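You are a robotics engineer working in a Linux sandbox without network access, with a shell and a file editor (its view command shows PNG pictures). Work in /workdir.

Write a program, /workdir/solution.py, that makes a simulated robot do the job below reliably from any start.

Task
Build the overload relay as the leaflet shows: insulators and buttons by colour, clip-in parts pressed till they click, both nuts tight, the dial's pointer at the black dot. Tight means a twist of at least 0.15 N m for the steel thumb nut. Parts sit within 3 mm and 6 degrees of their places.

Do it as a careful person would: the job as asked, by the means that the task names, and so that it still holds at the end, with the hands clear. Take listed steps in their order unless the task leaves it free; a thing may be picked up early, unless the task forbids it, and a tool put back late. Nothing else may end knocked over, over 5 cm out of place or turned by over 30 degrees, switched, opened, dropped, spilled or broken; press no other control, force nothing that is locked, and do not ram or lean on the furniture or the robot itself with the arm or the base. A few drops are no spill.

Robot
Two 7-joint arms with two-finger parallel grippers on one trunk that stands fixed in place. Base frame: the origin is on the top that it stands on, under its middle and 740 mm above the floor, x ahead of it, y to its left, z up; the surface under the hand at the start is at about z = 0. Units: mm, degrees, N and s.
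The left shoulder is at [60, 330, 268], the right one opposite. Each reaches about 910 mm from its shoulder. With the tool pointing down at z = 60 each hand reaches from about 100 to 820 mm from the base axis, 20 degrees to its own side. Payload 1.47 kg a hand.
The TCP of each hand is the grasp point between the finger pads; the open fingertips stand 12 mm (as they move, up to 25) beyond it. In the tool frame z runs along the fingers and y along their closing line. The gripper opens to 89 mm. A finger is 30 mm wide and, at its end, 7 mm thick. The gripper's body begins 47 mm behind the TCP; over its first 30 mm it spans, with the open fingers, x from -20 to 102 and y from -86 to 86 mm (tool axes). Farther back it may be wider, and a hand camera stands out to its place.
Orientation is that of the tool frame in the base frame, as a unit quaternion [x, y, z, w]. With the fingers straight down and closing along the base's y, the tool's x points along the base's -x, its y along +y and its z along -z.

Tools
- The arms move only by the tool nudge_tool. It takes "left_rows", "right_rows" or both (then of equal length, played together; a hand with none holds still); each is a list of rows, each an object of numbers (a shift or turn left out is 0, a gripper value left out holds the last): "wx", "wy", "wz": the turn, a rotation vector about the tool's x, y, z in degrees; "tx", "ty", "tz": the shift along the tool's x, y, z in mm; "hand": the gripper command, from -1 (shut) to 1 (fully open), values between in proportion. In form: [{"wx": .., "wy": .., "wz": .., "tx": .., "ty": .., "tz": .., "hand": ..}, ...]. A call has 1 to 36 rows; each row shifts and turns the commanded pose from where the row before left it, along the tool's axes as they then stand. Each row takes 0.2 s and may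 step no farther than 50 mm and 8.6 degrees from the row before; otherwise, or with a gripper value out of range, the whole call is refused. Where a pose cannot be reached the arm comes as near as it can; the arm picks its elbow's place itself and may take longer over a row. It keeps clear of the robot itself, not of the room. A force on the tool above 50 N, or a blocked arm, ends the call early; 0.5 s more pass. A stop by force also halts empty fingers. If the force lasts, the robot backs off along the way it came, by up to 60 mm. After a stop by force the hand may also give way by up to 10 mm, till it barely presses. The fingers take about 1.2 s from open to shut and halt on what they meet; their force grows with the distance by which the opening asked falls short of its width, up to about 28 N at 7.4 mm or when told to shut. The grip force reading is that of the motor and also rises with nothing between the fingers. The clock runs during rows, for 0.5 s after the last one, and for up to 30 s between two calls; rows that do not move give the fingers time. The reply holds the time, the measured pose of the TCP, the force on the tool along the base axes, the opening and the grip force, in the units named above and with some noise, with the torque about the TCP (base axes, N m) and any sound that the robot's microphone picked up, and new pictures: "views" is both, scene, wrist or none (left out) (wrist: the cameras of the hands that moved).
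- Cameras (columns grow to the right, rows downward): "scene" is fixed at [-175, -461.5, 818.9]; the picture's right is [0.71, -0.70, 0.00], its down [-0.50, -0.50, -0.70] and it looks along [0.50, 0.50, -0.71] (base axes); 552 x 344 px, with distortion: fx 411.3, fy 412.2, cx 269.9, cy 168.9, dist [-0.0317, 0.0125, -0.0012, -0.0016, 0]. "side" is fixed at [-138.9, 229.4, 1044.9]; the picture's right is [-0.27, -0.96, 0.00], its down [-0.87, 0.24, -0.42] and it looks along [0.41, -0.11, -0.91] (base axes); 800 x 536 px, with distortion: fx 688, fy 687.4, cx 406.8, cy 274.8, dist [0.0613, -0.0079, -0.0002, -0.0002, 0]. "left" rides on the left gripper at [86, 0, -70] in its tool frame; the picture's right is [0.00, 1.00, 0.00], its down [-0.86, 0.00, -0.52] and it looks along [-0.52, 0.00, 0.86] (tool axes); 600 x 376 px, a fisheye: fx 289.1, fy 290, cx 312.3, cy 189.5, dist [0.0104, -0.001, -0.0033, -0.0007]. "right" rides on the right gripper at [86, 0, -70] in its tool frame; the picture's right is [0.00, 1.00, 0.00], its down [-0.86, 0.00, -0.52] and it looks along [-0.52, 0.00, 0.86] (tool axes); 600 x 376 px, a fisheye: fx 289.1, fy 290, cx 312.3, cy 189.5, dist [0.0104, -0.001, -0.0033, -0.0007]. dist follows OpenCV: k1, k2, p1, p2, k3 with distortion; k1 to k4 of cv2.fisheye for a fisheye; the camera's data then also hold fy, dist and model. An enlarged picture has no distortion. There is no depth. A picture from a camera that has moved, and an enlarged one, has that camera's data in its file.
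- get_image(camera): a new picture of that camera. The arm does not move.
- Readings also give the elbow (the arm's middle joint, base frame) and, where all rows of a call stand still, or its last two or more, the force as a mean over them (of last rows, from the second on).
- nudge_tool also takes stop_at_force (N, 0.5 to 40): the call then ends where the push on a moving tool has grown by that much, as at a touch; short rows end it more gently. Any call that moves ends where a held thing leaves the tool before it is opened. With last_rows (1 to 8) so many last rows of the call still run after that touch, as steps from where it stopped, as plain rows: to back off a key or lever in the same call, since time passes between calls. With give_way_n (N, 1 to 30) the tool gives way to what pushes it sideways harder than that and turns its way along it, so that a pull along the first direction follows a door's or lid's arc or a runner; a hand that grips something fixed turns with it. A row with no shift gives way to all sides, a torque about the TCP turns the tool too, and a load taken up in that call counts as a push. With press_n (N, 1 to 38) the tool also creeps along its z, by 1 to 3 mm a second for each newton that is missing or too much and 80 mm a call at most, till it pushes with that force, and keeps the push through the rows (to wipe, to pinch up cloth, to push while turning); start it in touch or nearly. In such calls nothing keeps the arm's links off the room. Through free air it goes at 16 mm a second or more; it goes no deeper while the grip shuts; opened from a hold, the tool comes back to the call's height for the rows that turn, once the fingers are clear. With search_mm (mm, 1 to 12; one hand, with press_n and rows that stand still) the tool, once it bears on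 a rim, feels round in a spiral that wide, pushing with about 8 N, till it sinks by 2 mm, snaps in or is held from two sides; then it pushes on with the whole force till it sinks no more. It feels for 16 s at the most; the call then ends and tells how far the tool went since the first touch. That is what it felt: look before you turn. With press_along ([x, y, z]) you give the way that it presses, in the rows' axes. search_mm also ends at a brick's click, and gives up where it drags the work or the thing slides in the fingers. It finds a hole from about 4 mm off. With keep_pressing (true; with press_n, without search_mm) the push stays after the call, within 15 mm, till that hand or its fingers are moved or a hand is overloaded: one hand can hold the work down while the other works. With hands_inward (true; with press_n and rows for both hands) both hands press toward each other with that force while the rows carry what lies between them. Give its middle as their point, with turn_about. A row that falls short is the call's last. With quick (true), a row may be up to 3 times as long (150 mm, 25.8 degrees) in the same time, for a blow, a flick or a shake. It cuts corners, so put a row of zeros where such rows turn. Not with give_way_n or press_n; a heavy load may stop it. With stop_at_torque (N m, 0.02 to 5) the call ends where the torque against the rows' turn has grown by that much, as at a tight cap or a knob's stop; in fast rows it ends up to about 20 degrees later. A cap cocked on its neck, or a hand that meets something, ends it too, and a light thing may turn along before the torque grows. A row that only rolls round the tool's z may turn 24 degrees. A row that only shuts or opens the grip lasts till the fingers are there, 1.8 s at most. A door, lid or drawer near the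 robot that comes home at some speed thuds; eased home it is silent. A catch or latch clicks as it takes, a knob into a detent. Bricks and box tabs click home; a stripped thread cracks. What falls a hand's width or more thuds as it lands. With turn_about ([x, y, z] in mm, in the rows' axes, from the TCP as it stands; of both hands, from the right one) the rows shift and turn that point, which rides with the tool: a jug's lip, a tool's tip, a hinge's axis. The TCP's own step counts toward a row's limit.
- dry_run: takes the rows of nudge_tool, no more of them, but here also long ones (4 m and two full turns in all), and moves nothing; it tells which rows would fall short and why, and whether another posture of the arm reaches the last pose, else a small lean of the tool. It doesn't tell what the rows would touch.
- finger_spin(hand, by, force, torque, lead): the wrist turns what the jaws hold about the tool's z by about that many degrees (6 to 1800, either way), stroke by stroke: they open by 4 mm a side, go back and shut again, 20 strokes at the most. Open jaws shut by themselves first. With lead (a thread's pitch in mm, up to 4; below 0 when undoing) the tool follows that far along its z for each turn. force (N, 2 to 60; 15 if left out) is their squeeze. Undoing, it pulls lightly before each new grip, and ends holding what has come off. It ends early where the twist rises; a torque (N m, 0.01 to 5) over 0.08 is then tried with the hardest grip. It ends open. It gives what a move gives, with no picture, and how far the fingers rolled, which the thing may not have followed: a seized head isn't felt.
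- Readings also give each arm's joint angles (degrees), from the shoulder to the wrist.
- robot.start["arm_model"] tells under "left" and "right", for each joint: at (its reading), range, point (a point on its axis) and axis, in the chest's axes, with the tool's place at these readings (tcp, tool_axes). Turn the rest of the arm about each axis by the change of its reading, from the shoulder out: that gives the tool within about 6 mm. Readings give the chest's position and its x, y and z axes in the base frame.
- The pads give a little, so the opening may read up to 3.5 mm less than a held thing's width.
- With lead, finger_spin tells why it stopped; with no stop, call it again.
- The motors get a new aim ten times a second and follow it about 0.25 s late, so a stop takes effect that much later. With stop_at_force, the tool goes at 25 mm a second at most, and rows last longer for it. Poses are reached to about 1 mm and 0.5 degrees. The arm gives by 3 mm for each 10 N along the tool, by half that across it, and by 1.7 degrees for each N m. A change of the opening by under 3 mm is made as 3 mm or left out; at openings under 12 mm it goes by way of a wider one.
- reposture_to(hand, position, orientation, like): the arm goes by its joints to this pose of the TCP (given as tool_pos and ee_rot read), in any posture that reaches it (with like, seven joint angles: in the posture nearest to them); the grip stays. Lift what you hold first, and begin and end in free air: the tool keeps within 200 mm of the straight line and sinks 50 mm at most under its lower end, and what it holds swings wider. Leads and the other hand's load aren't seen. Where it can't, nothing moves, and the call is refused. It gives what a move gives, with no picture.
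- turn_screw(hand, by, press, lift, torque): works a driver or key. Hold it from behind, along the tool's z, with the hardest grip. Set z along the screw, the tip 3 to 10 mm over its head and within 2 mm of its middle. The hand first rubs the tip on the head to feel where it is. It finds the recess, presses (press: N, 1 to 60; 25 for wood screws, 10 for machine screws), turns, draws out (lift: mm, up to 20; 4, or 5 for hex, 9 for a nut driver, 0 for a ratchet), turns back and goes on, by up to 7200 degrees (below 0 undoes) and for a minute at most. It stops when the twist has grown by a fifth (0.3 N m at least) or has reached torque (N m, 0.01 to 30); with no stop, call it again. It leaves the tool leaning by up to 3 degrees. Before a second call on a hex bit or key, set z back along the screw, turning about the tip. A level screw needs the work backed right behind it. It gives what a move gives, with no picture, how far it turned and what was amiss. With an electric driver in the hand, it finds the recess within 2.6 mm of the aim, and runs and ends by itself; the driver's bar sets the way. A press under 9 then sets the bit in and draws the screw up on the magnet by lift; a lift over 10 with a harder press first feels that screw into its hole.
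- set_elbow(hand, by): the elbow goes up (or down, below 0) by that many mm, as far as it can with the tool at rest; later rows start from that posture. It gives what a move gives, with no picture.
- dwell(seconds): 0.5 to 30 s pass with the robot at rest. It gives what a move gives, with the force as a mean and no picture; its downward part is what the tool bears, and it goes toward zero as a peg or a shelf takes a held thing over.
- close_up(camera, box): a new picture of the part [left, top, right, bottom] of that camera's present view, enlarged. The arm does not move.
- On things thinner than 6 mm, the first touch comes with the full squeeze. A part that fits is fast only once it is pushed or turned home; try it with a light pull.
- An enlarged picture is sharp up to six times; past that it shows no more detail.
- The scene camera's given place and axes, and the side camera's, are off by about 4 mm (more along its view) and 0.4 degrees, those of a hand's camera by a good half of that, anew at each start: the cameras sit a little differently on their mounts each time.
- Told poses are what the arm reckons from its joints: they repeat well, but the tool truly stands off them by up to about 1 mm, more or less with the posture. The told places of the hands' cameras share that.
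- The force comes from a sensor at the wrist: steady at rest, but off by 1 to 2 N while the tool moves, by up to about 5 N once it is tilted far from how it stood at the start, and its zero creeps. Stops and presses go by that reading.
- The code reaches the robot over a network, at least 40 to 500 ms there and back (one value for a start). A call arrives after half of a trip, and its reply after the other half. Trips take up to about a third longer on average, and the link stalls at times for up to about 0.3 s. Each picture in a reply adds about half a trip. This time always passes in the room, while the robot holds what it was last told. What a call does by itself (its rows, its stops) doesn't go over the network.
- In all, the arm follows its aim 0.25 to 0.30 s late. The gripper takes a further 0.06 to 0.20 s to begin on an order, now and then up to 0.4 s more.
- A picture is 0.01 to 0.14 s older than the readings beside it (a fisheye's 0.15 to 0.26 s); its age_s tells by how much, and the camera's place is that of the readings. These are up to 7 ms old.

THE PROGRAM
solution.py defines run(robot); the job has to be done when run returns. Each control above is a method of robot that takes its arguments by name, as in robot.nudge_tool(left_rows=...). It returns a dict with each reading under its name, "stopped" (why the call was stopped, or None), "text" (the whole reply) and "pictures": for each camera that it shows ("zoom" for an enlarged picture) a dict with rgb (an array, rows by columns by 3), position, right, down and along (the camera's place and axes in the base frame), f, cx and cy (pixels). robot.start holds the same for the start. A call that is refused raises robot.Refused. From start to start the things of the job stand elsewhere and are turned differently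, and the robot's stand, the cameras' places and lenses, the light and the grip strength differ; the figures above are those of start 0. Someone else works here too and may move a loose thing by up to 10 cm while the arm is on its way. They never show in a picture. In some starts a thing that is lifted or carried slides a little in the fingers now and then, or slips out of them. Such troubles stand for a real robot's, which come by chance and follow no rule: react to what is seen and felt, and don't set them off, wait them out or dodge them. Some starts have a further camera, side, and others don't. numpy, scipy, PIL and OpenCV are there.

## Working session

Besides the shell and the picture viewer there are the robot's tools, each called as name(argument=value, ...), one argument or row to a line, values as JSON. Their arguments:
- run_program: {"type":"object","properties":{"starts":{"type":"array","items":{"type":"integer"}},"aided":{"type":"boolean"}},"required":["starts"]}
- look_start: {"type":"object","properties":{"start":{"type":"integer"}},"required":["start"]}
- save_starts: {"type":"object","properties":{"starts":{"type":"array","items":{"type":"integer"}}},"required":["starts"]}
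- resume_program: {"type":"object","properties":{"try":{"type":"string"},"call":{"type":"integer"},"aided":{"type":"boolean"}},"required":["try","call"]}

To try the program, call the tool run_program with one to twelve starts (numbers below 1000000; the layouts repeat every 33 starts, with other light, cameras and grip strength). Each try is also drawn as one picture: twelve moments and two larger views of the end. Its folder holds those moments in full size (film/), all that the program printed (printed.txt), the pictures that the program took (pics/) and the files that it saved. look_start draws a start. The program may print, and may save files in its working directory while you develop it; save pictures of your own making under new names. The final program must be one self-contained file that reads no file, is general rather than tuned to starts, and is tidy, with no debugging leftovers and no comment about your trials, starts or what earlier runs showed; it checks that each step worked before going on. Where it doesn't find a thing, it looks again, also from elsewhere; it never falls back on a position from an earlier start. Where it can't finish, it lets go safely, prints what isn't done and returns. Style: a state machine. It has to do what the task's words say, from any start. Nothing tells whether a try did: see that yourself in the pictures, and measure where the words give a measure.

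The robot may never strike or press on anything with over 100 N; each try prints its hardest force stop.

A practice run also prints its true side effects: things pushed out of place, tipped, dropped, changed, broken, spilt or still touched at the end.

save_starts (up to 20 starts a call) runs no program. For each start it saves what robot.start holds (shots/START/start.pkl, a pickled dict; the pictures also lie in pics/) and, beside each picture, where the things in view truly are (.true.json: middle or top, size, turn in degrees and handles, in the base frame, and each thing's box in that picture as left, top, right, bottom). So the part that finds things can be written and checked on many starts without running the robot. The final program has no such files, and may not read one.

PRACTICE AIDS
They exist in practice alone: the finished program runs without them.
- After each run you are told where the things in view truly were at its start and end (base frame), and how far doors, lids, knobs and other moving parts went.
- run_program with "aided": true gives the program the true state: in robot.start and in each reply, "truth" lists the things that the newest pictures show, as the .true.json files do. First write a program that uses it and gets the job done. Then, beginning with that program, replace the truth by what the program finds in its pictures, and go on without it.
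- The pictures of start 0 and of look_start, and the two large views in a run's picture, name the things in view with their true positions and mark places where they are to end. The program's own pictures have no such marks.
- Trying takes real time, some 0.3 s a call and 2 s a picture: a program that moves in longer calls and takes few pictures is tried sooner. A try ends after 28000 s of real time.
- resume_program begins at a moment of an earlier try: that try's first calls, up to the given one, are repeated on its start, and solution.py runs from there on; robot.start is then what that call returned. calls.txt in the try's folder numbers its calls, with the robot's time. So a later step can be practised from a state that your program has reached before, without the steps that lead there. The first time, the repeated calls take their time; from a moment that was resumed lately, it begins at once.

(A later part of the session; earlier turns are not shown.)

```bash
cd /workdir && cat src/s7_plan.py src/s5_find.py
```

```text
# ---------------------------------------------------------------------------------------
# The world as the robot knows it, and ways through it
# ---------------------------------------------------------------------------------------

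TRAVEL_MARGIN, TRAVEL_FLOOR = 14.0, 30.0
LENS = np.array([86.0, 0.0, -70.0])
DRAWN_IN, HELD_UP = np.array([0.0, -52, 0, 136, 0, 96, 0]), np.array([0.0, 6, 0, 112, 0, 95, 0])


class Trouble(Exception):
    """A step did not work out."""


class OutOfReach(Trouble):
    """No posture or way was found for a step; nothing has moved."""


class World:
    def __init__(self, arms):
        self.bench = None
        feet = [shift(*arm.shoulder[:2]) for arm in arms.values()]
        self.robot_plates = [(ARM_PLATE, foot) for foot in feet]
        self.robot_posts = [(MAST_FOOT, np.eye(4)), (MAST, MAST_AT)] + [(ARM_FOOT, foot) for foot in feet]
        self.keep_out = np.array([(*foot[:2, 3], z, radius) for foot in feet for z, radius in ((65, 84), (150, 68), (258, 83))])
        self.stands, self.leaflet, self.things = [], [], []

    def plates(self):
        return self.stands + self.robot_plates

    def fittings(self):
        return self.plates() + self.robot_posts + self.leaflet

    def bodies(self, but=None):
        return self.fittings() + [(thing.shape, thing.pose) for thing in self.things if thing is not but]

    def loose(self, kind=None):
        return [thing for thing in self.things if not thing.is_fitted and kind in (None, thing.kind)]

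    def shortfall(self, kind):
        """How many parts of a kind have not been seen for sure."""
        return sum(job.kind is kind for job in JOBS) - sum(thing.kind is kind and thing.merit > GOOD_MERIT for thing in self.things)

    def missing(self):
        return {kind for kind in KINDS.values() if self.shortfall(kind) > 0}

    def neighbours(self, thing):
        """The loose parts that lie close to a part, the nearest first."""
        gaps = {other: thing.shape.distance(apply(inverse(thing.pose) @ other.pose, other.shape.point)).min()
                for other in self.loose() if other is not thing}
        return sorted((other for other in gaps if gaps[other] < 45), key=gaps.get)

    def levels(self, point, radius):
        """The heights at which something may rest within a radius of a point."""
        levels = [self.bench[2, 3]]
        for shape, pose in self.stands:
            plate = shape.solids[0]
            outside = np.max(np.abs(apply(inverse(pose), point)[:2]) - plate.half[:2])
            if outside < -radius:
                return np.array([pose[2, 3] + 2 * plate.half[2]])
            if outside < radius:
                levels.append(pose[2, 3] + 2 * plate.half[2])
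        return np.array(levels)

    def hovering(self, shape, pose):
        """How far a thing's lowest point lies over the level on which it would rest."""
        return min(shape.lowest(pose) - self.levels(apply(pose, shape.centre), 3), key=abs)

    def is_vacant(self, point):
        return all(shape.distance(apply(inverse(pose), point)) > 0.5 for shape, pose in self.bodies())

    def clearance(self, balls, but=None, floor=0.0):
        """How far each group of balls is from all that stands still, and from a floor over the table."""
        centres, radii = balls[..., :3], balls[..., 3]
        free = centres[..., 2] - radii
        if self.bench is not None:
            local = apply(inverse(self.bench), centres)
            neighbours = np.maximum(TABLE_HIGH[0] + 40 - np.abs(local[..., 0]), local[..., 2] - 320)
            free = np.min([local[..., 2] - floor, TABLE_HIGH[1] - local[..., 1], neighbours], 0) - radii
        for shape, pose in self.bodies(but):
            offset = centres - apply(pose, shape.centre)
            near = dots(offset, offset) < (shape.reach + radii + 50) ** 2
            if near.any():
                distance = shape.distance(apply(inverse(pose), centres[near])) - radii[near]
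                free[near] = np.minimum(free[near], distance - shape.leeway)
        return np.minimum((free - 0.12 * (radii - 3)).min(-1), 50)


def carry_balls(poses, balls):
    """The balls of the tool frame, at each of several tool poses."""
    centres = np.einsum("nij,kj->nki", poses[:, :3, :3], balls[:, :3]) + poses[:, None, :3, 3]
    return np.concatenate([centres, np.broadcast_to(balls[:, 3:], (*centres.shape[:2], 1))], -1)


def ball_gap(first, second):
    """The least gap between two groups of balls."""
    a, b = first[..., :3], second[..., :3]
    square = dots(a, a)[..., None] + dots(b, b)[..., None, :] - 2 * a @ np.swapaxes(b, -1, -2)
    return (np.sqrt(np.maximum(square, 0)) - first[..., 3, None] - second[..., None, :, 3]).min((-1, -2))


def swollen(balls):
    """The balls with more room round the large ones, which follow the robot's shape less closely."""
    return np.concatenate([balls[..., :3], 1.25 * balls[..., 3:] - 0.75], -1)


def behind_balls(eye, points, balls):
    rays, offsets = points - eye, balls[:, :3] - eye
    along = np.clip(rays @ offsets.T / dots(rays, rays)[:, None], 0, 1)
    square = dots(offsets, offsets) - 2 * along * (rays @ offsets.T) + along ** 2 * dots(rays, rays)[:, None]
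    return (square < (balls[:, 3] + 8) ** 2).any(1)


def behind_bodies(eye, points, bodies):
    hidden = np.zeros(len(points), bool)
    for shape, pose in bodies:
        hidden |= shape.hides(apply(inverse(pose), eye), apply(inverse(pose), points), 0.7 + shape.leeway)
    return hidden


class Planner:
    """Postures and paths of one arm, with a given opening and load, while the other one rests."""

    SEEDS = np.array([(0, 0, 0, 110, 0, 70, 0), (0, 10, 0, 100, 90, 80, 0), (0, 10, 0, 100, -90, 80, 0),
                      (0, 30, 0, 70, 0, 140, 0), (0, 10, 0, 130, 0, -20, 0), (0, 20, 0, 90, 160, -60, 0),
                      (0, 20, 0, 90, -160, -60, 0)], float)

    def __init__(self, arm, world, other_balls, load_balls, but=None):
        self.arm, self.world, self.other, self.load, self.but = arm, world, other_balls, load_balls, but

    def clearance(self, postures, floor=TRAVEL_FLOOR):
        links = self.arm.balls(postures)
        hand = carry_balls(self.arm.tools(postures), self.load)
        link = self.arm.ball_link
        moving = np.concatenate([links[:, link >= 2], hand], 1)
        over_shoulder = np.linalg.norm(links[:, link == 6][:, 0, :2] - self.arm.shoulder[:2], axis=1)
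        return np.min([self.world.clearance(moving, self.but, floor), ball_gap(swollen(moving), swollen(self.other)),
                       ball_gap(hand, self.world.keep_out), ball_gap(hand, links[:, link <= 4]) - 8,
                       ball_gap(hand, links[:, link == 5]) + 5, over_shoulder - 75,
                       3 * (ball_gap(links[:, link >= 5], links[:, link <= 2]) - 28)], 0)

    def strain(self, postures):
        """How awkward postures are: near joint limits, stretched, or with the elbow swung out."""
        room = np.minimum(postures - self.arm.low, self.arm.high - postures)
        return ((np.maximum(1 - room / 25, 0) ** 2).sum(-1) * 3 + np.maximum(1 - postures[..., 3] / 55, 0) * 4
                + np.abs(postures[..., 2]) / 90 + np.abs(postures[..., 4]) / 250
                + np.maximum(1 - np.abs(postures[..., 5]) / 25, 0))

    def blindness(self, posture, points):
        """The share of some points that the hand's camera can't see in a posture."""
        eye = apply(self.arm.tools(posture[None])[0], LENS)
        balls = np.concatenate([self.arm.balls(posture[None])[0], self.other[self.other[:, 3] > 12]])
        return np.mean(behind_balls(eye, points, balls) | behind_bodies(eye, points, self.world.bodies(self.but)))

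    def postures(self, goals):
        """Postures that reach tool poses, and the number of the pose that each one reaches."""
        which = np.repeat(np.arange(len(goals)), len(self.SEEDS))
        seeds = np.tile(self.SEEDS, (len(goals), 1))
        wrist = goals[which, :3, 3] - 240 * goals[which, :3, 2] - self.arm.shoulder
        seeds[:, 0] = heading(wrist.T) * self.arm.axes[0, 2]
        tools = self.arm.tools(seeds)
        roll = np.arctan2(dots(tools[:, :3, 1], goals[which, :3, 0]), dots(tools[:, :3, 0], goals[which, :3, 0]))
        seeds[:, 6] = np.degrees(roll) * self.arm.axes[6, 2]
        postures, reached = self.arm.solve(goals[which], seeds, settle=0.3, rounds=30)
        _, distinct = np.unique(np.c_[which, np.round(postures / 20)][reached], axis=0, return_index=True)
        return postures[reached][distinct], which[reached][distinct]

    def approach(self, tracks, costs, margin=0.3):
        """The best of several straight tracks of tool poses, each from its innermost pose outward.

        Gives its number, its cost and the posture in free air, over its outer end, to enter it from.
        """
        tracks = np.asarray(tracks)
        hand = carry_balls(tracks.reshape(-1, 4, 4), self.load).reshape(len(tracks), -1, 4)
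        clear = np.flatnonzero(np.minimum(self.world.clearance(hand, self.but), ball_gap(hand, self.world.keep_out)) > margin)
        if not len(clear):
            return None
        postures, which = self.postures(tracks[clear, 0])
        which = clear[which]
        cost = np.asarray(costs, float)[which]
        worst = np.zeros(len(which))
        best = None
        stages = [(k, 0) for k in range(tracks.shape[1])] + [(-1, rise) for rise in range(25, 200, 25)]
        for count, (k, rise) in enumerate(stages):
            if not len(which):
                break
            moved, reached = self.arm.solve(shift(z=rise) @ tracks[which, k], postures, rounds=6)
            is_outside = count >= tracks.shape[1] - 1
            free = self.clearance(moved, TRAVEL_FLOOR * is_outside)
            worst = np.maximum(worst, self.strain(moved))
            keep = reached & (free > margin) & (np.abs(moved - postures).max(1) < 35)
            if is_outside:
                done = keep & (free > TRAVEL_MARGIN + 4)
                total = np.where(done, cost + worst + rise / 150, np.inf)
                if done.any() and (best is None or total.min() < best[1]):
                    best = which[total.argmin()], total.min(), moved[total.argmin()]
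                keep &= ~done
            postures, which, cost, worst = moved[keep], which[keep], cost[keep], worst[keep]
        return best

    def way_out(self, posture):
        """The move of the tool, backward or upward, that brings it from a posture into free air."""
        tool = self.arm.tools(posture[None])[0]
        ways = np.array([(tool @ shift(z=-way), shift(z=way) @ tool) for way in range(0, 161, 20)])
        postures, worst, best = np.array([posture] * 2), np.full(2, np.inf), (-np.inf, tool)
        for goals in ways:
            postures, reached = self.arm.solve(goals, postures, rounds=6)
            worst = np.minimum(worst, np.where(reached, self.clearance(postures, 0), -np.inf))
            for merit, goal in zip(np.minimum(self.clearance(postures), TRAVEL_MARGIN) + 10 * worst, goals):
                if merit > best[0] + 1:
                    best = merit, goal
        return inverse(tool) @ best[1]

    def is_free(self, start, end, margin):
        count = int(np.abs(end - start) @ (1, 1, 1, 1, 0.6, 0.6, 0.3) / 2.5) + 2
        postures = np.linspace(start, end, count + 1)[1:]
        return all(self.clearance(part).min() > margin for part in (postures[count // 2 % 6::6], postures))

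    def path(self, start, end):
        """Postures from which straight moves of the joints lead to the end."""
        at_start, at_end = self.clearance(np.array([start, end]))
        if at_end < TRAVEL_MARGIN / 2:
            raise OutOfReach("there is no room for the arm")
        margin = min(TRAVEL_MARGIN, at_start - 2, at_end - 2)
        if self.is_free(start, end, margin):
            return [end]
        trees = [[[start]], [[end]]]
        for posture in self.stopovers(np.array([start, end])):
            joined = []
            for tree in trees:
                for way in sorted(tree, key=lambda way: np.abs(way[-1] - posture).sum())[:3]:
                    if self.is_free(way[-1], posture, margin):
                        tree.append(way + [posture])
                        joined.append(tree[-1])
                        break
            if len(joined) == 2:
                return self.shortened(joined[0] + joined[1][-2::-1], margin)
        raise OutOfReach("no free way for the arm")

    def stopovers(self, ends):
        """Free postures to go by: the ends lifted, then the arm drawn in, then random ones."""
        rises = np.array([shift(z=rise) for rise in (30, 70, 130, 220)])
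        goals = (rises[:, None] @ self.arm.tools(ends)).reshape(-1, 4, 4)
        lifted, reached = self.arm.solve(goals, np.tile(ends, (len(rises), 1)), rounds=12)
        random = np.random.default_rng(1)
        between_ends = ends[0] + random.uniform(size=(300, 7)) * (ends[1] - ends[0])
        drawn_in = np.concatenate([ends, between_ends[:100]]) * (1, 0, 0, 0, 0, 0, 1) + DRAWN_IN
        drawn_in[2:] += random.normal(size=(100, 7)) * (25, 15, 0, 15, 10, 20, 50)
        anywhere = between_ends + random.normal(size=(300, 7)) * (30, 25, 10, 25, 25, 30, 30) - (0, 15, 0, 15, 0, 0, 0)
        postures = np.clip(np.concatenate([lifted[reached], drawn_in, anywhere]), self.arm.low + 3, self.arm.high - 3)
        return postures[self.clearance(postures) > TRAVEL_MARGIN + 4]

    def shortened(self, way, margin):
        kept, here = [], 0
        while here < len(way) - 1:
            here = next(k for k in range(len(way) - 1, here, -1)
                        if k == here + 1 or self.is_free(way[here], way[k], margin))
            kept.append(way[here])
        return kept


def looking_poses(target, distance, slants, sight=24.0):
    """Tool poses whose camera sees a point, from all round; sight is its angle off the tool's z."""
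    lens = shift(z=-distance) @ turn(y=sight) @ shift(*-LENS)
    return np.array([shift(*target) @ turn(z=yaw) @ POINTING_DOWN @ turn(y=-slant) @ lens
                     for slant in slants for yaw in range(0, 360, 20)])


# ---------------------------------------------------------------------------------------
# Finding the fixture and the leaflet, and calibrating the hand cameras
# ---------------------------------------------------------------------------------------

CREAM = (1.03, 1.0, 0.87)
REDNESS = {"table": 70, "cream": 190, "black": 35, "grey": 125, "red": 150, "yellow": 165, "blue": 45}


class Ortho:
    """What a picture shows of a level square, as if seen from straight above."""

    def __init__(self, view, middle, half, cell):
        self.view, self.cell = view, cell
        count = 2 * int(half / cell) + 1
        self.origin = np.asarray(middle, float) - (count // 2 * cell, count // 2 * cell, 0)
        self.points = self.grid((0, 0), (count, count))
        pixels = view.project(self.points).astype(np.float32)
        blur = max(0.4 * cell * view.focal[0] / np.linalg.norm(middle - view.eye), 0.6)
        self.rgb = cv2.remap(cv2.GaussianBlur(view.rgb.astype(np.float32), (0, 0), blur), pixels, None, cv2.INTER_LINEAR)
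        self.seen = view.inside(pixels, 1)

    def grid(self, low, high):
        rows, columns = np.mgrid[low[0]:high[0], low[1]:high[1]]
        return self.origin + self.cell * np.stack([rows, columns, 0 * rows], -1)

    def drawing(self, shape, pose, border=0):
        """Which solid of a shape each cell round it shows, and the first of these cells."""
        rays = apply(pose, shape.corners) - self.view.eye
        shadow = self.view.eye + rays * (self.origin[2] - self.view.eye[2]) / rays[:, 2:]
        cells = (shadow - self.origin)[:, :2] / self.cell
        low, high = np.floor(cells.min(0)).astype(int) - border, np.ceil(cells.max(0)).astype(int) + border + 1
        back = inverse(pose)
        hit = shape.first_hit(apply(back, self.view.eye), apply(back, self.grid(low, high).reshape(-1, 3)))
        return hit.reshape(high - low), low

    def best_place(self, scores, low, pose):
        """The highest score of a drawing slid over the square, and the pose that goes with it."""
        cell = np.unravel_index(scores.argmax(), scores.shape)
        return scores[cell], shift(*(cell - low) * self.cell) @ pose


def spot_fixture(view, guess, half, cell, turns):
    """Where round a guess the picture is most like the fixture, and how like it (0 to 1)."""
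    ortho = Ortho(view, guess[:3, 3], half, cell)
    tone = np.sqrt(np.where(ortho.seen, ortho.rgb[..., 0], REDNESS["table"]))
    tones = np.sqrt(np.array([REDNESS[s.colour] for s in FIXTURE.solids] + [REDNESS["table"]], np.float32))
    found = []
    for angle in turns:
        pose = guess @ turn(z=angle)
        hit, low = ortho.drawing(FIXTURE, pose, 2)
        near = cv2.dilate((hit >= 0).astype(np.float32), np.ones((5, 5)))
        drawn = cv2.GaussianBlur(tones[hit], (0, 0), 0.7)
        drawn = (drawn - np.average(drawn, weights=near)) * near
        total, squares, product = (cv2.matchTemplate(a, b, cv2.TM_CCORR)
                                   for a, b in ((tone, near), (tone ** 2, near), (tone, drawn)))
        scatter = np.sqrt(np.maximum(squares - total ** 2 / near.sum(), near.sum()))
        found.append(ortho.best_place(product / scatter / np.linalg.norm(drawn), low, pose))
    return max(found, key=lambda item: item[0])


def fit_pose(views, shape, pose, spread, reaches, blockers=()):
    """The pose at which a shape's edges lie on those of the pictures, and the share that do."""
    pivot = shift(*shape.centre)

    def moved(change):
        return pose @ pivot @ step(spread @ change) @ inverse(pivot)

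    change = np.zeros(spread.shape[1])
    for reach in reaches:
        matches = [Match(view, shape, moved(change), blockers, reach) for view in views]
        change = robust_solve(lambda x: np.concatenate([m.misfit(moved(x)) for m in matches]), change, matches)
    return moved(change), agreement(views, shape, moved(change), blockers)


def best_fit(views, shape, guesses, spread, blockers=()):
    """The best of the fits from several guesses; the first alone will do if it is beyond doubt."""
    fits = []
    for guess in guesses:
        fits += [fit_pose(views, shape, guess, spread, (reach, 1.2, 0.7, 0.4), blockers) for reach in (3, 1.5)]
        if max(share for _, share in fits[:2]) > 0.8:
            break
    best_fit.count = len(fits) // 2  #D
    return max(fits, key=lambda fit: fit[1] - apart(fit[0], guesses[0])[0] / 100)


def agreement(views, shape, pose, blockers=()):
    """The share of a shape's visible edge points at which the pictures do have an edge."""
    matches = [Match(view, shape, pose, blockers, 0.8) for view in views]
    hits = np.concatenate([m.trust * (np.abs(m.offsets) < max(0.3 * m.scale, 0.8)) for m in matches])
    return hits.sum() / max(len(hits), 12)


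def level_spread(pose, sideways, upward, tilt, swivel):
    """How far a pose may be off, for a thing whose height and tilt are better known than the rest."""
    return np.kron(np.eye(2), pose[:3, :3].T) @ np.diag([sideways, sideways, upward, tilt, tilt, swivel])


def locate_fixture(view, guess):
    """The fixture's pose in an enlarged picture of it, and the share of its edges that are there."""
    _, pose = spot_fixture(view, guess, 360, 3.0, np.arange(-4, 5, 2))
    pose, _ = fit_pose([view], FIXTURE, pose, level_spread(pose, 8, 8, 0.05, 3), (6, 5, 4, 3))
    return fit_pose([view], FIXTURE, pose, level_spread(pose, 8, 8, 0.5, 3), (2, 1.2, 0.8, 0.8))


def calibrate(views, poses):
    """A camera mount's error and the fixture's true pose, from where each picture puts it."""
    spread = np.array([3, 3, 4, 0.3, 0.3, 0.3, 20, 20, 20, 0.1, 0.1, 5])
    level = shift(*poses[0][:3, 3]) @ turn(z=heading(poses[0][:, 0]))

    def misfit(change):
        mount, move = np.split(spread * change, 2)
        errors = [inverse(level @ step(move)) @ view.corrected(mount) @ inverse(view.camera) @ pose
                  for view, pose in zip(views, poses)]
        return np.concatenate([change] + [np.r_[error[:3, 3] / 0.3, turn_of(error) / 0.06] for error in errors])

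    mount, move = np.split(spread * least_squares(misfit, np.zeros(12), loss="soft_l1", f_scale=2).x, 2)
    return mount, level @ step(move)


def white_of(views, poses):
    """The colour that white has in a camera's pictures, from the fixture's cream plate."""
    rim = [(u, v, 10) for u in (-82, 82) for v in range(-50, 51, 10)] + [(u, -69, 10) for u in range(-70, 71, 10)]
    pixels = [np.clip(view.project(apply(pose, rim)), 0, view.size - 1).astype(int) for view, pose in zip(views, poses)]
    colours = np.concatenate([view.rgb[at[:, 1], at[:, 0]] for view, at in zip(views, pixels)]) + 1.0
    return np.median(colours / colours[:, 1:2], 0) / CREAM


def find_leaflet(views, bench):
    """The pose of the leaflet's foot: where a sheet's rim is pale and what lies round it is not."""
    along = np.linspace(0.05, 0.95, 10)
    rim = np.array([(420 * s - 210, y, 0) for s in along for y in (0, 300)]
                   + [(x, 300 * s, 0) for s in along for x in (-210, 210)])
    outward = np.array([-Y, Y] * 10 + [-X, X] * 10)
    probes = apply(LEAFLET_LEAN, np.array([rim - 9 * outward, rim + 9 * outward]))
    feet = np.array([bench @ shift(u, v) @ turn(z=yaw) for u in range(-180, 181, 12)
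                     for v in range(110, 271, 10) for yaw in np.arange(-17.5, 18, 2.5)])
    points = np.einsum("nij,abj->nabi", feet[:, :3, :3], probes) + feet[:, None, None, :3, 3]
    score = np.zeros(len(feet))
    for view in views:
        pale = np.log(cv2.GaussianBlur(view.rgb.min(2), (0, 0), 1.0) + 8.0)
        pixels = view.project(points)
        columns, rows = np.moveaxis(np.clip(np.round(pixels), 0, view.size - 1).astype(int), -1, 0)
        contrast = pale[rows[:, 0], columns[:, 0]] - pale[rows[:, 1], columns[:, 1]]
        score += (np.clip(contrast / 0.4, -1, 1) * view.inside(pixels).all(1)).mean(1)
    return feet[score.argmax()], score.max() / len(views)
```

```bash
cd /workdir && cat src/s3_parts.py src/s3_models.py
```

```text
# ---------------------------------------------------------------------------------------
# The kinds of parts: how they lie, how they are taken and where they go
# ---------------------------------------------------------------------------------------

UPRIGHT = np.eye(4)
POINTING_DOWN = turn(y=180)


def spun(attitude, period, pitch=12):
    return [turn(z=angle) @ attitude for angle in np.arange(0, period, pitch)]


ONE_WAY, TWO_WAYS, ROUND = [UPRIGHT], spun(UPRIGHT, 360, 180), spun(UPRIGHT, 360, 15)
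ON_RIM_OR_TOP = [spun(turn(x=90), 360, 15), [turn(x=180)]]


def either_way_up(symmetries, height):
    return symmetries + [symmetry @ shift(z=height) @ turn(y=180) for symmetry in symmetries]


class Use(enum.Enum):
    """What a hold serves for: to fit the part, to pass it to the other hand, to tip it over or to move it."""

    FIT, PASS, TIP, MOVE = range(4)


class Hold:
    """A way to take a part. tool is the tool's pose in the part's frame.

    In a leaning hold the lower corners of the fingertips reach as deep as the upright tips would.
    """

    def __init__(self, use, pointing, closing, width, tips, cost=0.0, rolls=TWO_WAYS, lean=0.0):
        self.use = Use.MOVE if use is Use.FIT and abs(lean) > 15 else use
        self.width, self.cost, self.rolls = width, cost + abs(lean) / 3, rolls
        pose = shift(*tips)
        pose[:3, :3] = np.array([np.cross(closing, pointing), closing, pointing]).T
        sine, cosine = abs(np.sin(np.radians(lean))), np.cos(np.radians(lean))
        forward = np.sign(lean) * cosine * max(16 - 4 / max(sine, 0.01), 0)
        self.tool = pose @ shift(forward, 0, -16 * sine) @ turn(y=lean) @ shift(z=-fingertip(width))

    def bites(self, shape):
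        """Whether both pads touch the part well within their rims."""
        pad = np.mgrid[-14:15, 0:1, -16:-1].reshape(3, -1).T + (0, self.width / 2, fingertip(self.width))
        return all(shape.distance(apply(self.tool, pad * (1, side, 1))).min() < 0.04 for side in SIDES)


def leaning(*hold):
    return [Hold(*hold, lean=lean) for lean in range(-36, 37, 12)]


def tipping_holds(width, height):
    """Holds on a squat round part that lies on its rim or its top; it turns upright as the camera is raised."""
    return [Hold(Use.TIP, -Y, -X, width, (0, -3, 16), 0, ONE_WAY),
            Hold(Use.TIP, Z, X, width, (0, width / 2 - 14, height - 0.8), -4, ONE_WAY, lean=-14)]


def moving_holds(shape):
    """Holds along the axes of a part, down to those with no more than an edge of the pads on it."""
    holds = []
    for (axis, closing, across), side in itertools.product(itertools.permutations((X, Y, Z)), SIDES):
        flats = {solid: (solid.half * (Z if solid.is_round and not closing @ Z else 1)) for solid in shape.bodies}
        low = min((solid.centre - flat) @ across for solid, flat in flats.items()) - 12.5
        high = max((solid.centre + flat) @ across for solid, flat in flats.items()) + 12.5
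        for middle in np.linspace(low, high, 2 * int((high - low) / 22) + 3):
            inside = [solid for solid in flats if abs(solid.centre @ across - middle) < solid.half @ across + 17.5]
            ends = [max(inside, key=lambda solid: (end * solid.centre + solid.half) @ closing) for end in SIDES]
            faces = [(solid.centre + end * solid.half) @ closing for solid, end in zip(ends, SIDES)]
            solid = min(ends, key=lambda solid: solid.half @ across)
            overhang = abs(middle - solid.centre @ across) - flats[solid] @ across
            depth = min(solid.half @ axis - 0.7, 8 - flats[solid] @ axis, 2.5)
            if overhang < 13 and np.ptp(faces) < 80:
                tips = (solid.centre @ axis + side * depth) * axis + middle * across + np.mean(faces) * closing
                cost = 6 + abs(middle - shape.centre @ across) / 8
                holds += [Hold(Use.MOVE, side * axis, closing, np.ptp(faces), tips, cost, lean=lean)
                          for lean in ((0, -24, 24) if overhang < 1 else (0,))]
    return holds


class Kind:
    """laid, fallen: groups of the ways it rests when laid out, and of those only after a fall.

    symmetries: the moves that leave it as it is; likenesses: those that leave its outer form.
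    """

    def __init__(self, name, shape, tint, laid, fallen, symmetries, holds, likenesses=None):
        self.name, self.shape, self.tint, self.laid, self.attitudes = name, shape, tint, laid, laid + fallen
        self.symmetries, self.likenesses = symmetries, likenesses or symmetries
        self.holds = sorted((hold for hold in holds + moving_holds(shape) if hold.bites(shape)), key=lambda hold: hold.cost)

    def levelled(self, pose):
        """A pose, turned about the part's middle into the nearest attitude in which it rests."""
        ups = np.array([(group[0] @ likeness)[2, :3] for group in self.attitudes for likeness in self.likenesses])
        up = pose[:3, :3] @ ups[np.argmax(ups @ pose[2, :3])]
        pivot = shift(*apply(pose, self.shape.centre))
        return pivot @ turn(*unit(np.cross(up, Z)) * angle_between(up, Z)) @ inverse(pivot) @ pose


class Thing:
    """A part at a pose; merit tells how well a picture bore that out."""

    def __init__(self, kind, pose, merit=1.0, is_fitted=False):
        self.kind, self.name, self.shape, self.pose, self.merit = kind, kind.name, kind.shape, pose, merit
        self.is_fitted = is_fitted

    @property
    def centre(self):
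        return apply(self.pose, self.shape.centre)


KINDS = {kind.name: kind for kind in [
    Kind("barrier", BARRIER, "rust", [spun(UPRIGHT, 180), spun(turn(y=90), 180)], [], either_way_up(TWO_WAYS, 34),
         leaning(Use.FIT, -Z, X, 3, (0, 0, 23)) + leaning(Use.PASS, X, Y, 40, (0.8, 0, 4), 1)
         + leaning(Use.PASS, -Y, X, 3, (0, 9, 3), 1)),
    Kind("heater", HEATER, "copper", [spun(UPRIGHT, 180), spun(turn(x=95), 360)], [spun(turn(y=108), 360)], TWO_WAYS,
         leaning(Use.FIT, -Z, X, 6.7, (0, 0, 24)) + leaning(Use.PASS, -Y, X, 24, (0, -5, 2), 1)
         + leaning(Use.PASS, -X, Y, 20.1, (-5, 0, 2), 1)),
    Kind("trip bar", TRIP_BAR, "white", [spun(UPRIGHT, 180, 6)], [spun(turn(x=90), 180, 6)], either_way_up(TWO_WAYS, 8),
         leaning(Use.FIT, -Z, Y, 20, (0, 0, 1.5)) + leaning(Use.PASS, -Y, Z, 8, (38, -5, 4), 1)),
    Kind("contact block", BLOCK, "red", [spun(attitude, 360, 8) for attitude in (UPRIGHT, turn(x=90), turn(x=-90))],
         [spun(turn(y=-90), 360, 8)], ONE_WAY,
         leaning(Use.FIT, -Z, Y, 24, (0, 0, 23)) + leaning(Use.PASS, -X, Y, 24, (18, 0, 2), 1)
         + leaning(Use.PASS, -Y, X, 72, (0, -8, 26), 1, ONE_WAY) + leaning(Use.PASS, Y, -X, 72, (0, 8, 26), 1, ONE_WAY)),
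    Kind("copper pin", PIN, "copper", [ONE_WAY, spun(turn(x=93), 360)], [], ROUND,
         leaning(Use.FIT, -Z, X, 8, (0, 0, 23)) + leaning(Use.PASS, -Y, X, 13, (0, -3, 4), 1)),
    *[Kind(f"{colour} insulator", shape, colour, [ONE_WAY, spun(turn(x=90), 180, 15)], [], either_way_up(ROUND, 24),
           leaning(Use.FIT, -Z, X, 12.6, (0, 0, 14)) + leaning(Use.PASS, -Y, X, 12.6, (0, -4, -6), 1))
      for colour, shape in INSULATORS.items()],
    Kind("cover", COVER, "grey", [spun(UPRIGHT, 360, 6)], [], ONE_WAY, leaning(Use.FIT, -Z, Y, 26, (0, -15, 30.5))),
    Kind("thumb nut", NUT, "grey", [ONE_WAY], ON_RIM_OR_TOP, ROUND,
         leaning(Use.FIT, -Z, X, 21.3, (0, 0, 3)) + tipping_holds(21.3, 12)),
    *[Kind(f"{colour} button", shape, colour, [ONE_WAY], ON_RIM_OR_TOP, ROUND,
           leaning(Use.FIT, -Z, X, 14.8, (0, 0, 2.5)) + tipping_holds(14.8, 13)) for colour, shape in BUTTONS.items()],
    Kind("dial", DIAL, "white", [ROUND], ON_RIM_OR_TOP, ONE_WAY,
         leaning(Use.FIT, -Z, Y, 22.9, (0, 0, 2.5)) + tipping_holds(22.9, 12), likenesses=ROUND)]}


class Job:
    """A part to be fitted: its seat in the bench frame, and how far over it the part meets its guides.

    push: the fingers' opening and the height on the part at which they can press it from above.
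    """

    def __init__(self, name, u, v, z, entry, fastening, push=None):
        self.kind, self.seat, self.entry, self.fastening, self.push = KINDS[name], shift(u, v, z), entry, fastening, push


JOBS = ([Job("barrier", u, HEATER_ROW, FLOOR, 21, "lay") for u in (-20, 20)]
        + [Job("heater", u, HEATER_ROW, FLOOR, 7, "clip") for u in POLES]
        + [Job("trip bar", 0, HEATER_ROW, 50, 9, "lay"), Job("contact block", 0, STUD_ROW, FLOOR, 9, "clip", (14, 36))]
        + [Job("copper pin", u, PIN_ROW, FLOOR, 12, "clip") for u in POLES]
        + [Job(f"{colour} insulator", u, PIN_ROW, 35, 34, "lay") for u, colour in zip(POLES, PHASES)]
        + [Job("cover", 0, 12, 36, 14, "lay")]
        + [Job("thumb nut", u, STUD_ROW, 65, 10, "screw") for u in STUDS]
        + [Job(f"{colour} button", u, STUD_ROW, 65, 9, "clip", (0, 13)) for colour, u in zip(BUTTONS, STEMS)]
        + [Job("dial", STEMS[2], STUD_ROW, 66, 8, "clip", (0, 12))])


# ---------------------------------------------------------------------------------------
# The bench and the parts. The bench frame lies on the table under the fixture's middle,
# x to the right, y toward the wall. A part's frame lies under its middle, as it is built in.
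# ---------------------------------------------------------------------------------------

SIDES = (-1, 1)
POLES = (-40.0, 0.0, 40.0)
PHASES = ("red", "yellow", "blue")
STEMS = (-26.0, -3.0, 24.0)
STEM_COLOURS = ("red", "blue", "brass")
STUDS = (-55.0, 55.0)
PIN_ROW, HEATER_ROW, STUD_ROW = -43.0, -6.5, 34.0
FLOOR = 15.0
TABLE_LOW, TABLE_HIGH = np.array([-615, -385]), np.array([615, 425])


def plate(width, depth, height):
    corners = [(i * (width / 2 - 7), j * (depth / 2 - 7)) for i in SIDES for j in SIDES]
    return ([box(width, depth, 0, height, "cream", rounding=1.0)]
            + [cylinder(7.5, height + 0.2, height + 0.2, "grey", at) for at in corners])


HOUSING = ([box(132, 108, 10, 15.2, "black", edges=""), box(132.1, 84.2, 10, 36.1, "black", (0, 12), 0.8, "t"),
            box(126.1, 41.1, 36, 36, "black", (0, HEATER_ROW)), box(126.1, 34, 36, 36, "black", (0, STUD_ROW))]
           + [cylinder(15.9, 15, 27.4, "black", (u, PIN_ROW), 0.8, "ts") for u in POLES]
           + [box(8.15, 18.15, 15.4, 15.4, colour, (u + 14, PIN_ROW)) for u, colour in zip(POLES, PHASES)]
           + [cylinder(11.3, 15, 62, "black", (u, STUD_ROW), 0.5, "ts") for u in STUDS]
           + [cylinder(6.05, 62, 74.7, "grey", (u, STUD_ROW), 1.0, "ts") for u in STUDS])
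FIXTURE = Shape(plate(184, 156, 10) + [box(145, 121, 10, 15, "cream", edges="")] + HOUSING, 3.0)
PIN_STAND = Shape(plate(136, 76, 8)
                  + [cylinder(16, 8, 20, "cream", (u, 20), 0.5, "ts") for u in (-44, 0, 44)]
                  + [cylinder(7, 8, 18, "cream", (u, -20), 0.5, "ts") for u in (-44, 0, 44)], 3.0)
BARRIER_STAND = Shape(plate(96, 68, 8) + [box(11, 34, 8, 18, "cream", (u, 0), edges="") for u in (-22, 22)], 3.0)
PIN_STAND_AT, BARRIER_STAND_AT = shift(195, -58), shift(-290, 82)
LEAFLET = Shape([box(420, 300, -3, 0, "white", (0, 150), edges="")], leeway=8)
LEAFLET_LEAN = shift(z=2) @ turn(x=60)
LEAFLET_FACES = (LEAFLET_LEAN, LEAFLET_LEAN @ shift(y=300) @ turn(x=-142), shift(z=3))
ARM_PLATE = Shape([box(170, 132, -10, 0, "black", (-5, 0))], 3.0)
ARM_FOOT = Shape([cylinder(128, 0, 12, edges=""), cylinder(94, 0, 150, edges=""), box(44, 56, 10, 60, at=(-68, 0), edges="")])
MAST_FOOT = Shape([cylinder(110, -10, 36, edges=""), cylinder(84, 0, 105, edges=""),
                   box(184, 58, 100, 120, at=(-21, 0), edges="")], leeway=4)
MAST = Shape([cylinder(42, 0, 900, edges="")], leeway=8)
MAST_AT = shift(1, 0, 110) @ turn(y=-14.5)

BARRIER = Shape([box(3, 40, 0, 34, "rust", rounding=0.6)], 1.5)
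HEATER = Shape([box(24, 20.1, 0, 10, "white", rounding=1.0), box(6.2, 16.2, 10, 35, "copper", rounding=0.5, edges="t"),
                box(1.6, 12, 35, 42.5, "steel", edges="s"), box(1.5, 9, 42.5, 44, "steel", edges="t")]
               + [box(6.7, 16.8, z - 0.9, z + 0.9, "copper", rounding=0.3) for z in 12.7 + 3.215 * np.arange(7)]
               + [cylinder(4.8, 10.1, 10.1, "steel", (8 * i, 0)) for i in SIDES], 1.5)
TRIP_BAR = Shape([box(104, 20, 0, 8, "white")] + [box(4, 13.2, 8, 8, "hole", (u, 0)) for u in POLES]
                 + [box(4, 13.2, 0, 0, "hole", (u, 0), edges="b") for u in POLES])
BLOCK = Shape([box(72, 24, 0, 36, "grey", rounding=1.0), box(4.1, 7.8, 0.2, 8, "grey", (38.05, 0), 0.3)]
              + [cylinder(9, 36, 44, colour, (u, 0), 0.2, "ts") for u, colour in zip(STEMS, STEM_COLOURS)]
              + [cylinder(5.45, 44, 59, colour, (u, 0), 1.5, "ts") for u, colour in zip(STEMS, STEM_COLOURS)]
              + [box(7.95, 24.4, 25, 32.9, "brass", (u, 0)) for u in (-27, -9, 9, 27)])
PIN = Shape([cylinder(8, 0, 12, "copper", rounding=1.5, edges="bs"), cylinder(13, 12, 20, "copper", rounding=0.2),
             cylinder(8, 20, 53.7, "copper", rounding=1.5, edges="ts")], 1.0)
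COVER = Shape([box(132, 84, 0, 29, "grey", edges="tb"), box(78, 26, 29, 39, "grey", (3, -15), 1.0, "ts"),
               box(71.3, 20, 39.2, 39.2, "white", (3, -15)), cylinder(4.4, 29.1, 29.1, "black", (24, 37.5))]
              + [cylinder(7.2, 29, 29, "hole", (u, 22)) for u in STUDS]
              + [cylinder(9, 29, 29, "hole", (u, 22)) for u in STEMS])
NUT = Shape([cylinder(21.3, 2.9, 12, "steel"), cylinder(13.3, 0, 2.9, "steel", edges="bs"), cylinder(6.6, 11.3, 11.3),
             cylinder(21, 12.01, 12.01, "bright", edges=""), cylinder(6.6, 12.04, 12.04, "hole", edges=""),
             cylinder(21, 2.89, 2.89, "bright", edges=""), cylinder(6.6, 0, 0, "hole", edges="b")], 1.0)
INSULATORS = {colour: Shape([cylinder(12.6, 0, 24, colour, rounding=0.4), cylinder(8.4, 23.1, 23.1),
                             cylinder(8.5, 24.01, 24.01, "hole", edges="")], 1.0) for colour in PHASES}
STEM_HOLE = [cylinder(6, 0.9, 0.9, edges="b"), cylinder(6, 0, 0, "hole", edges="")]
BUTTONS = {colour: Shape([cylinder(14.8, 0, 8, colour, edges="bs"), cylinder(14.3, 8, 11.7, colour, edges="ts"),
                          cylinder(12.5, 11.7, 13, colour, edges="t")] + STEM_HOLE, 1.0) for colour in STEM_COLOURS[:2]}
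DIAL = Shape([cylinder(23.1, 0, 9, "white", edges="bs"), cylinder(22.6, 9, 11, "white", edges="t"),
              cylinder(20.6, 11, 12, "white", edges="t"), box(2, 9.2, 12.2, 12.2, "black", (0, 5.6))] + STEM_HOLE, 1.0)


def fingertip(gap):
    """How far the fingertips stand beyond the TCP at an opening."""
    return np.sqrt(53 ** 2 - (gap / 2 - 9.5) ** 2) - 28


def hand_shape(gap):
    """What of a hand can hide something from a camera, in the tool frame."""
    tip = fingertip(gap)
    solids = [box(60, 104, -150, -47, at=(5, 0), edges=""), box(164, 34, -121, -82, at=(24, 0), edges="")]
    for side in SIDES:
        solids += [box(32, 6.5, tip - 42, tip, at=(0, side * (gap / 2 + 3.25)), edges=""),
                   box(24, 12.5, tip - 42, tip - 10, at=(0, side * (gap / 2 + 6.25)), edges=""),
                   box(32, 20, tip - 80, tip - 39, at=(0, side * (gap / 2 + 10)), edges=""),
                   box(22, 52, tip - 90, tip - 48, at=(0, side * (gap / 2 + 26)), edges="")]
    return Shape(solids, leeway=0.8)


def hand_balls(gap):
    """Rows of centre and radius that fill the hand, in the tool frame."""
    tip, half = fingertip(gap), gap / 2
    finger = ([(x, half + 3, tip - z, 3) for x in np.linspace(-13, 13, 7) for z in (3, 8)]
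              + [(x, half + 6.3, tip - z, 6.3) for x in (-10, 0, 10) for z in (15, 22, 29, 36)]
              + [(x, half + 10.5, tip - 46, 8) for x in (-8, 8)]
              + [(0, half + 25, tip - 60, 11), (0, half + 38, tip - 75, 15)])
    body = ([(x, y, -60, 13) for x in (-11, 5, 21) for y in np.linspace(-39, 39, 5)]
            + [(3, y, -85, 31) for y in (-23, 0, 23)] + [(1, y, -120, 38) for y in (-14, 14)]
            + [(-45, y, z, 16) for y in (-8, 8) for z in (-93, -110)]
            + [(92, 0, -82, 19), (72, 0, -100, 10), (55, 0, -112, 10)])
    return np.concatenate([finger, np.array(finger) * (1, -1, 1, 1), body])
```

```bash
cd /workdir && ls runs | tail -8; ls -t dev/*.py | head -8; for r in 034 035; do echo == $r; cat runs/${r}_*/log.txt | tail -22 | cut -c1-220; done; cat dev/e9.py 2>/dev/null | head -50
```

```text
032_start147
032_start150
032_start156
033_start127
034_start127
035_start127
036_start127
037_start127
dev/t32.py
dev/e9.py
dev/t31.py
dev/plot.py
dev/t30.py
dev/raw.py
dev/t20.py
dev/fails.py
== 034
== 035
[526] eased [240.3, -86.8, 56.8] [-1.6, 1.9, 23.7] None 808.7
[527] open [240.2, -86.3, 56.8] [-0.3, 0.0, -0.2] None 810.4
[528] up3 [240.7, -85.5, 54.7] [2.0, -0.2, 13.2] None 811.2
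[529] up80 [237.5, -82.2, 126.2] [0.6, 0.0, -0.4] None 812.6
[530] Traceback (most recent call last):
  File "solution.py", line 2517, in run
    _run(rec)
    ~~~~^^^^^
  File "solution.py", line 2427, in run
    rig.travel("left", P[pl.strain(P).argmin()])
                         ~~~~~~~~~~~~~~~~~~~^^
ValueError: attempt to get argmin of an empty sequence

[530] real 6 s, cpu 0 s, calls 530, pictures 0
def run(robot):
    r=robot.start
    def show(t): say(t, r['left_tool_pos'], r['left_force'], r['stopped'], r['time_s'])
    r=robot.nudge_tool(left_rows=[{'hand':-0.6}])
    r=robot.nudge_tool(left_rows=[{'tz':-30}]*3,give_way_n=5)
    B = Builder(robot); restore(B.rig, B.scout); rig = B.rig
    base = np.array([60., -330, 0])
    rig.make_room(base + (110, 0, 0))
    tool = np.array([shift(250, -250, 150) @ turn(z=a) @ POINTING_DOWN for a in (0, 90, 180, 270)])
    pl = rig.planner("left"); P, _ = pl.postures(tool); P = P[pl.clearance(P) > 10]
    rig.travel("left", P[pl.strain(P).argmin()])
    say(rig.posture("left"), rig.posture("right"))
    import re
    rng = np.random.default_rng(0); data = []
    for gap in (20, 35):
        rig.grip("left", gap)
        here = rig.tool("left")
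        for n in range(350):
            bearing, tilt, side, roll, z = rng.uniform(-50, 150), rng.uniform(10, 50), rng.uniform(-15, 15), rng.uniform(-180, 180), rng.uniform(5, 45)
            att = turn(y=tilt) @ turn(x=side) @ turn(z=roll - bearing) @ POINTING_DOWN
            at = lambda rad: shift(*base) @ turn(z=bearing) @ shift(rad, 0, z) @ att
            def probe(rads):
                poses = [here] + [at(x) for x in rads]
                t = robot.dry_run(left_rows=[row_of(inverse(a) @ b) for a, b in zip(poses, poses[1:])])["text"]
                m = re.search(r"\(row (\d+): ([^;]*);", t)
                return (int(m[1]) - 1, m[2]) if m else (None, t)
            rads = np.arange(170, 30, -6); k, why = probe(rads)
            if not k: continue
            fine = np.r_[170, rads[k] + 8 - np.arange(0, 10, 0.5)]; k2, why = probe(fine)
            if k2: data.append((rig.gap("left"), at(fine[k2] + 0.25), why, (bearing, tilt, side, roll, z, fine[k2])))
    _LOG["probe"] = data
    say(len(data))cat: 'runs/034_*/log.txt': No such file or directory
```

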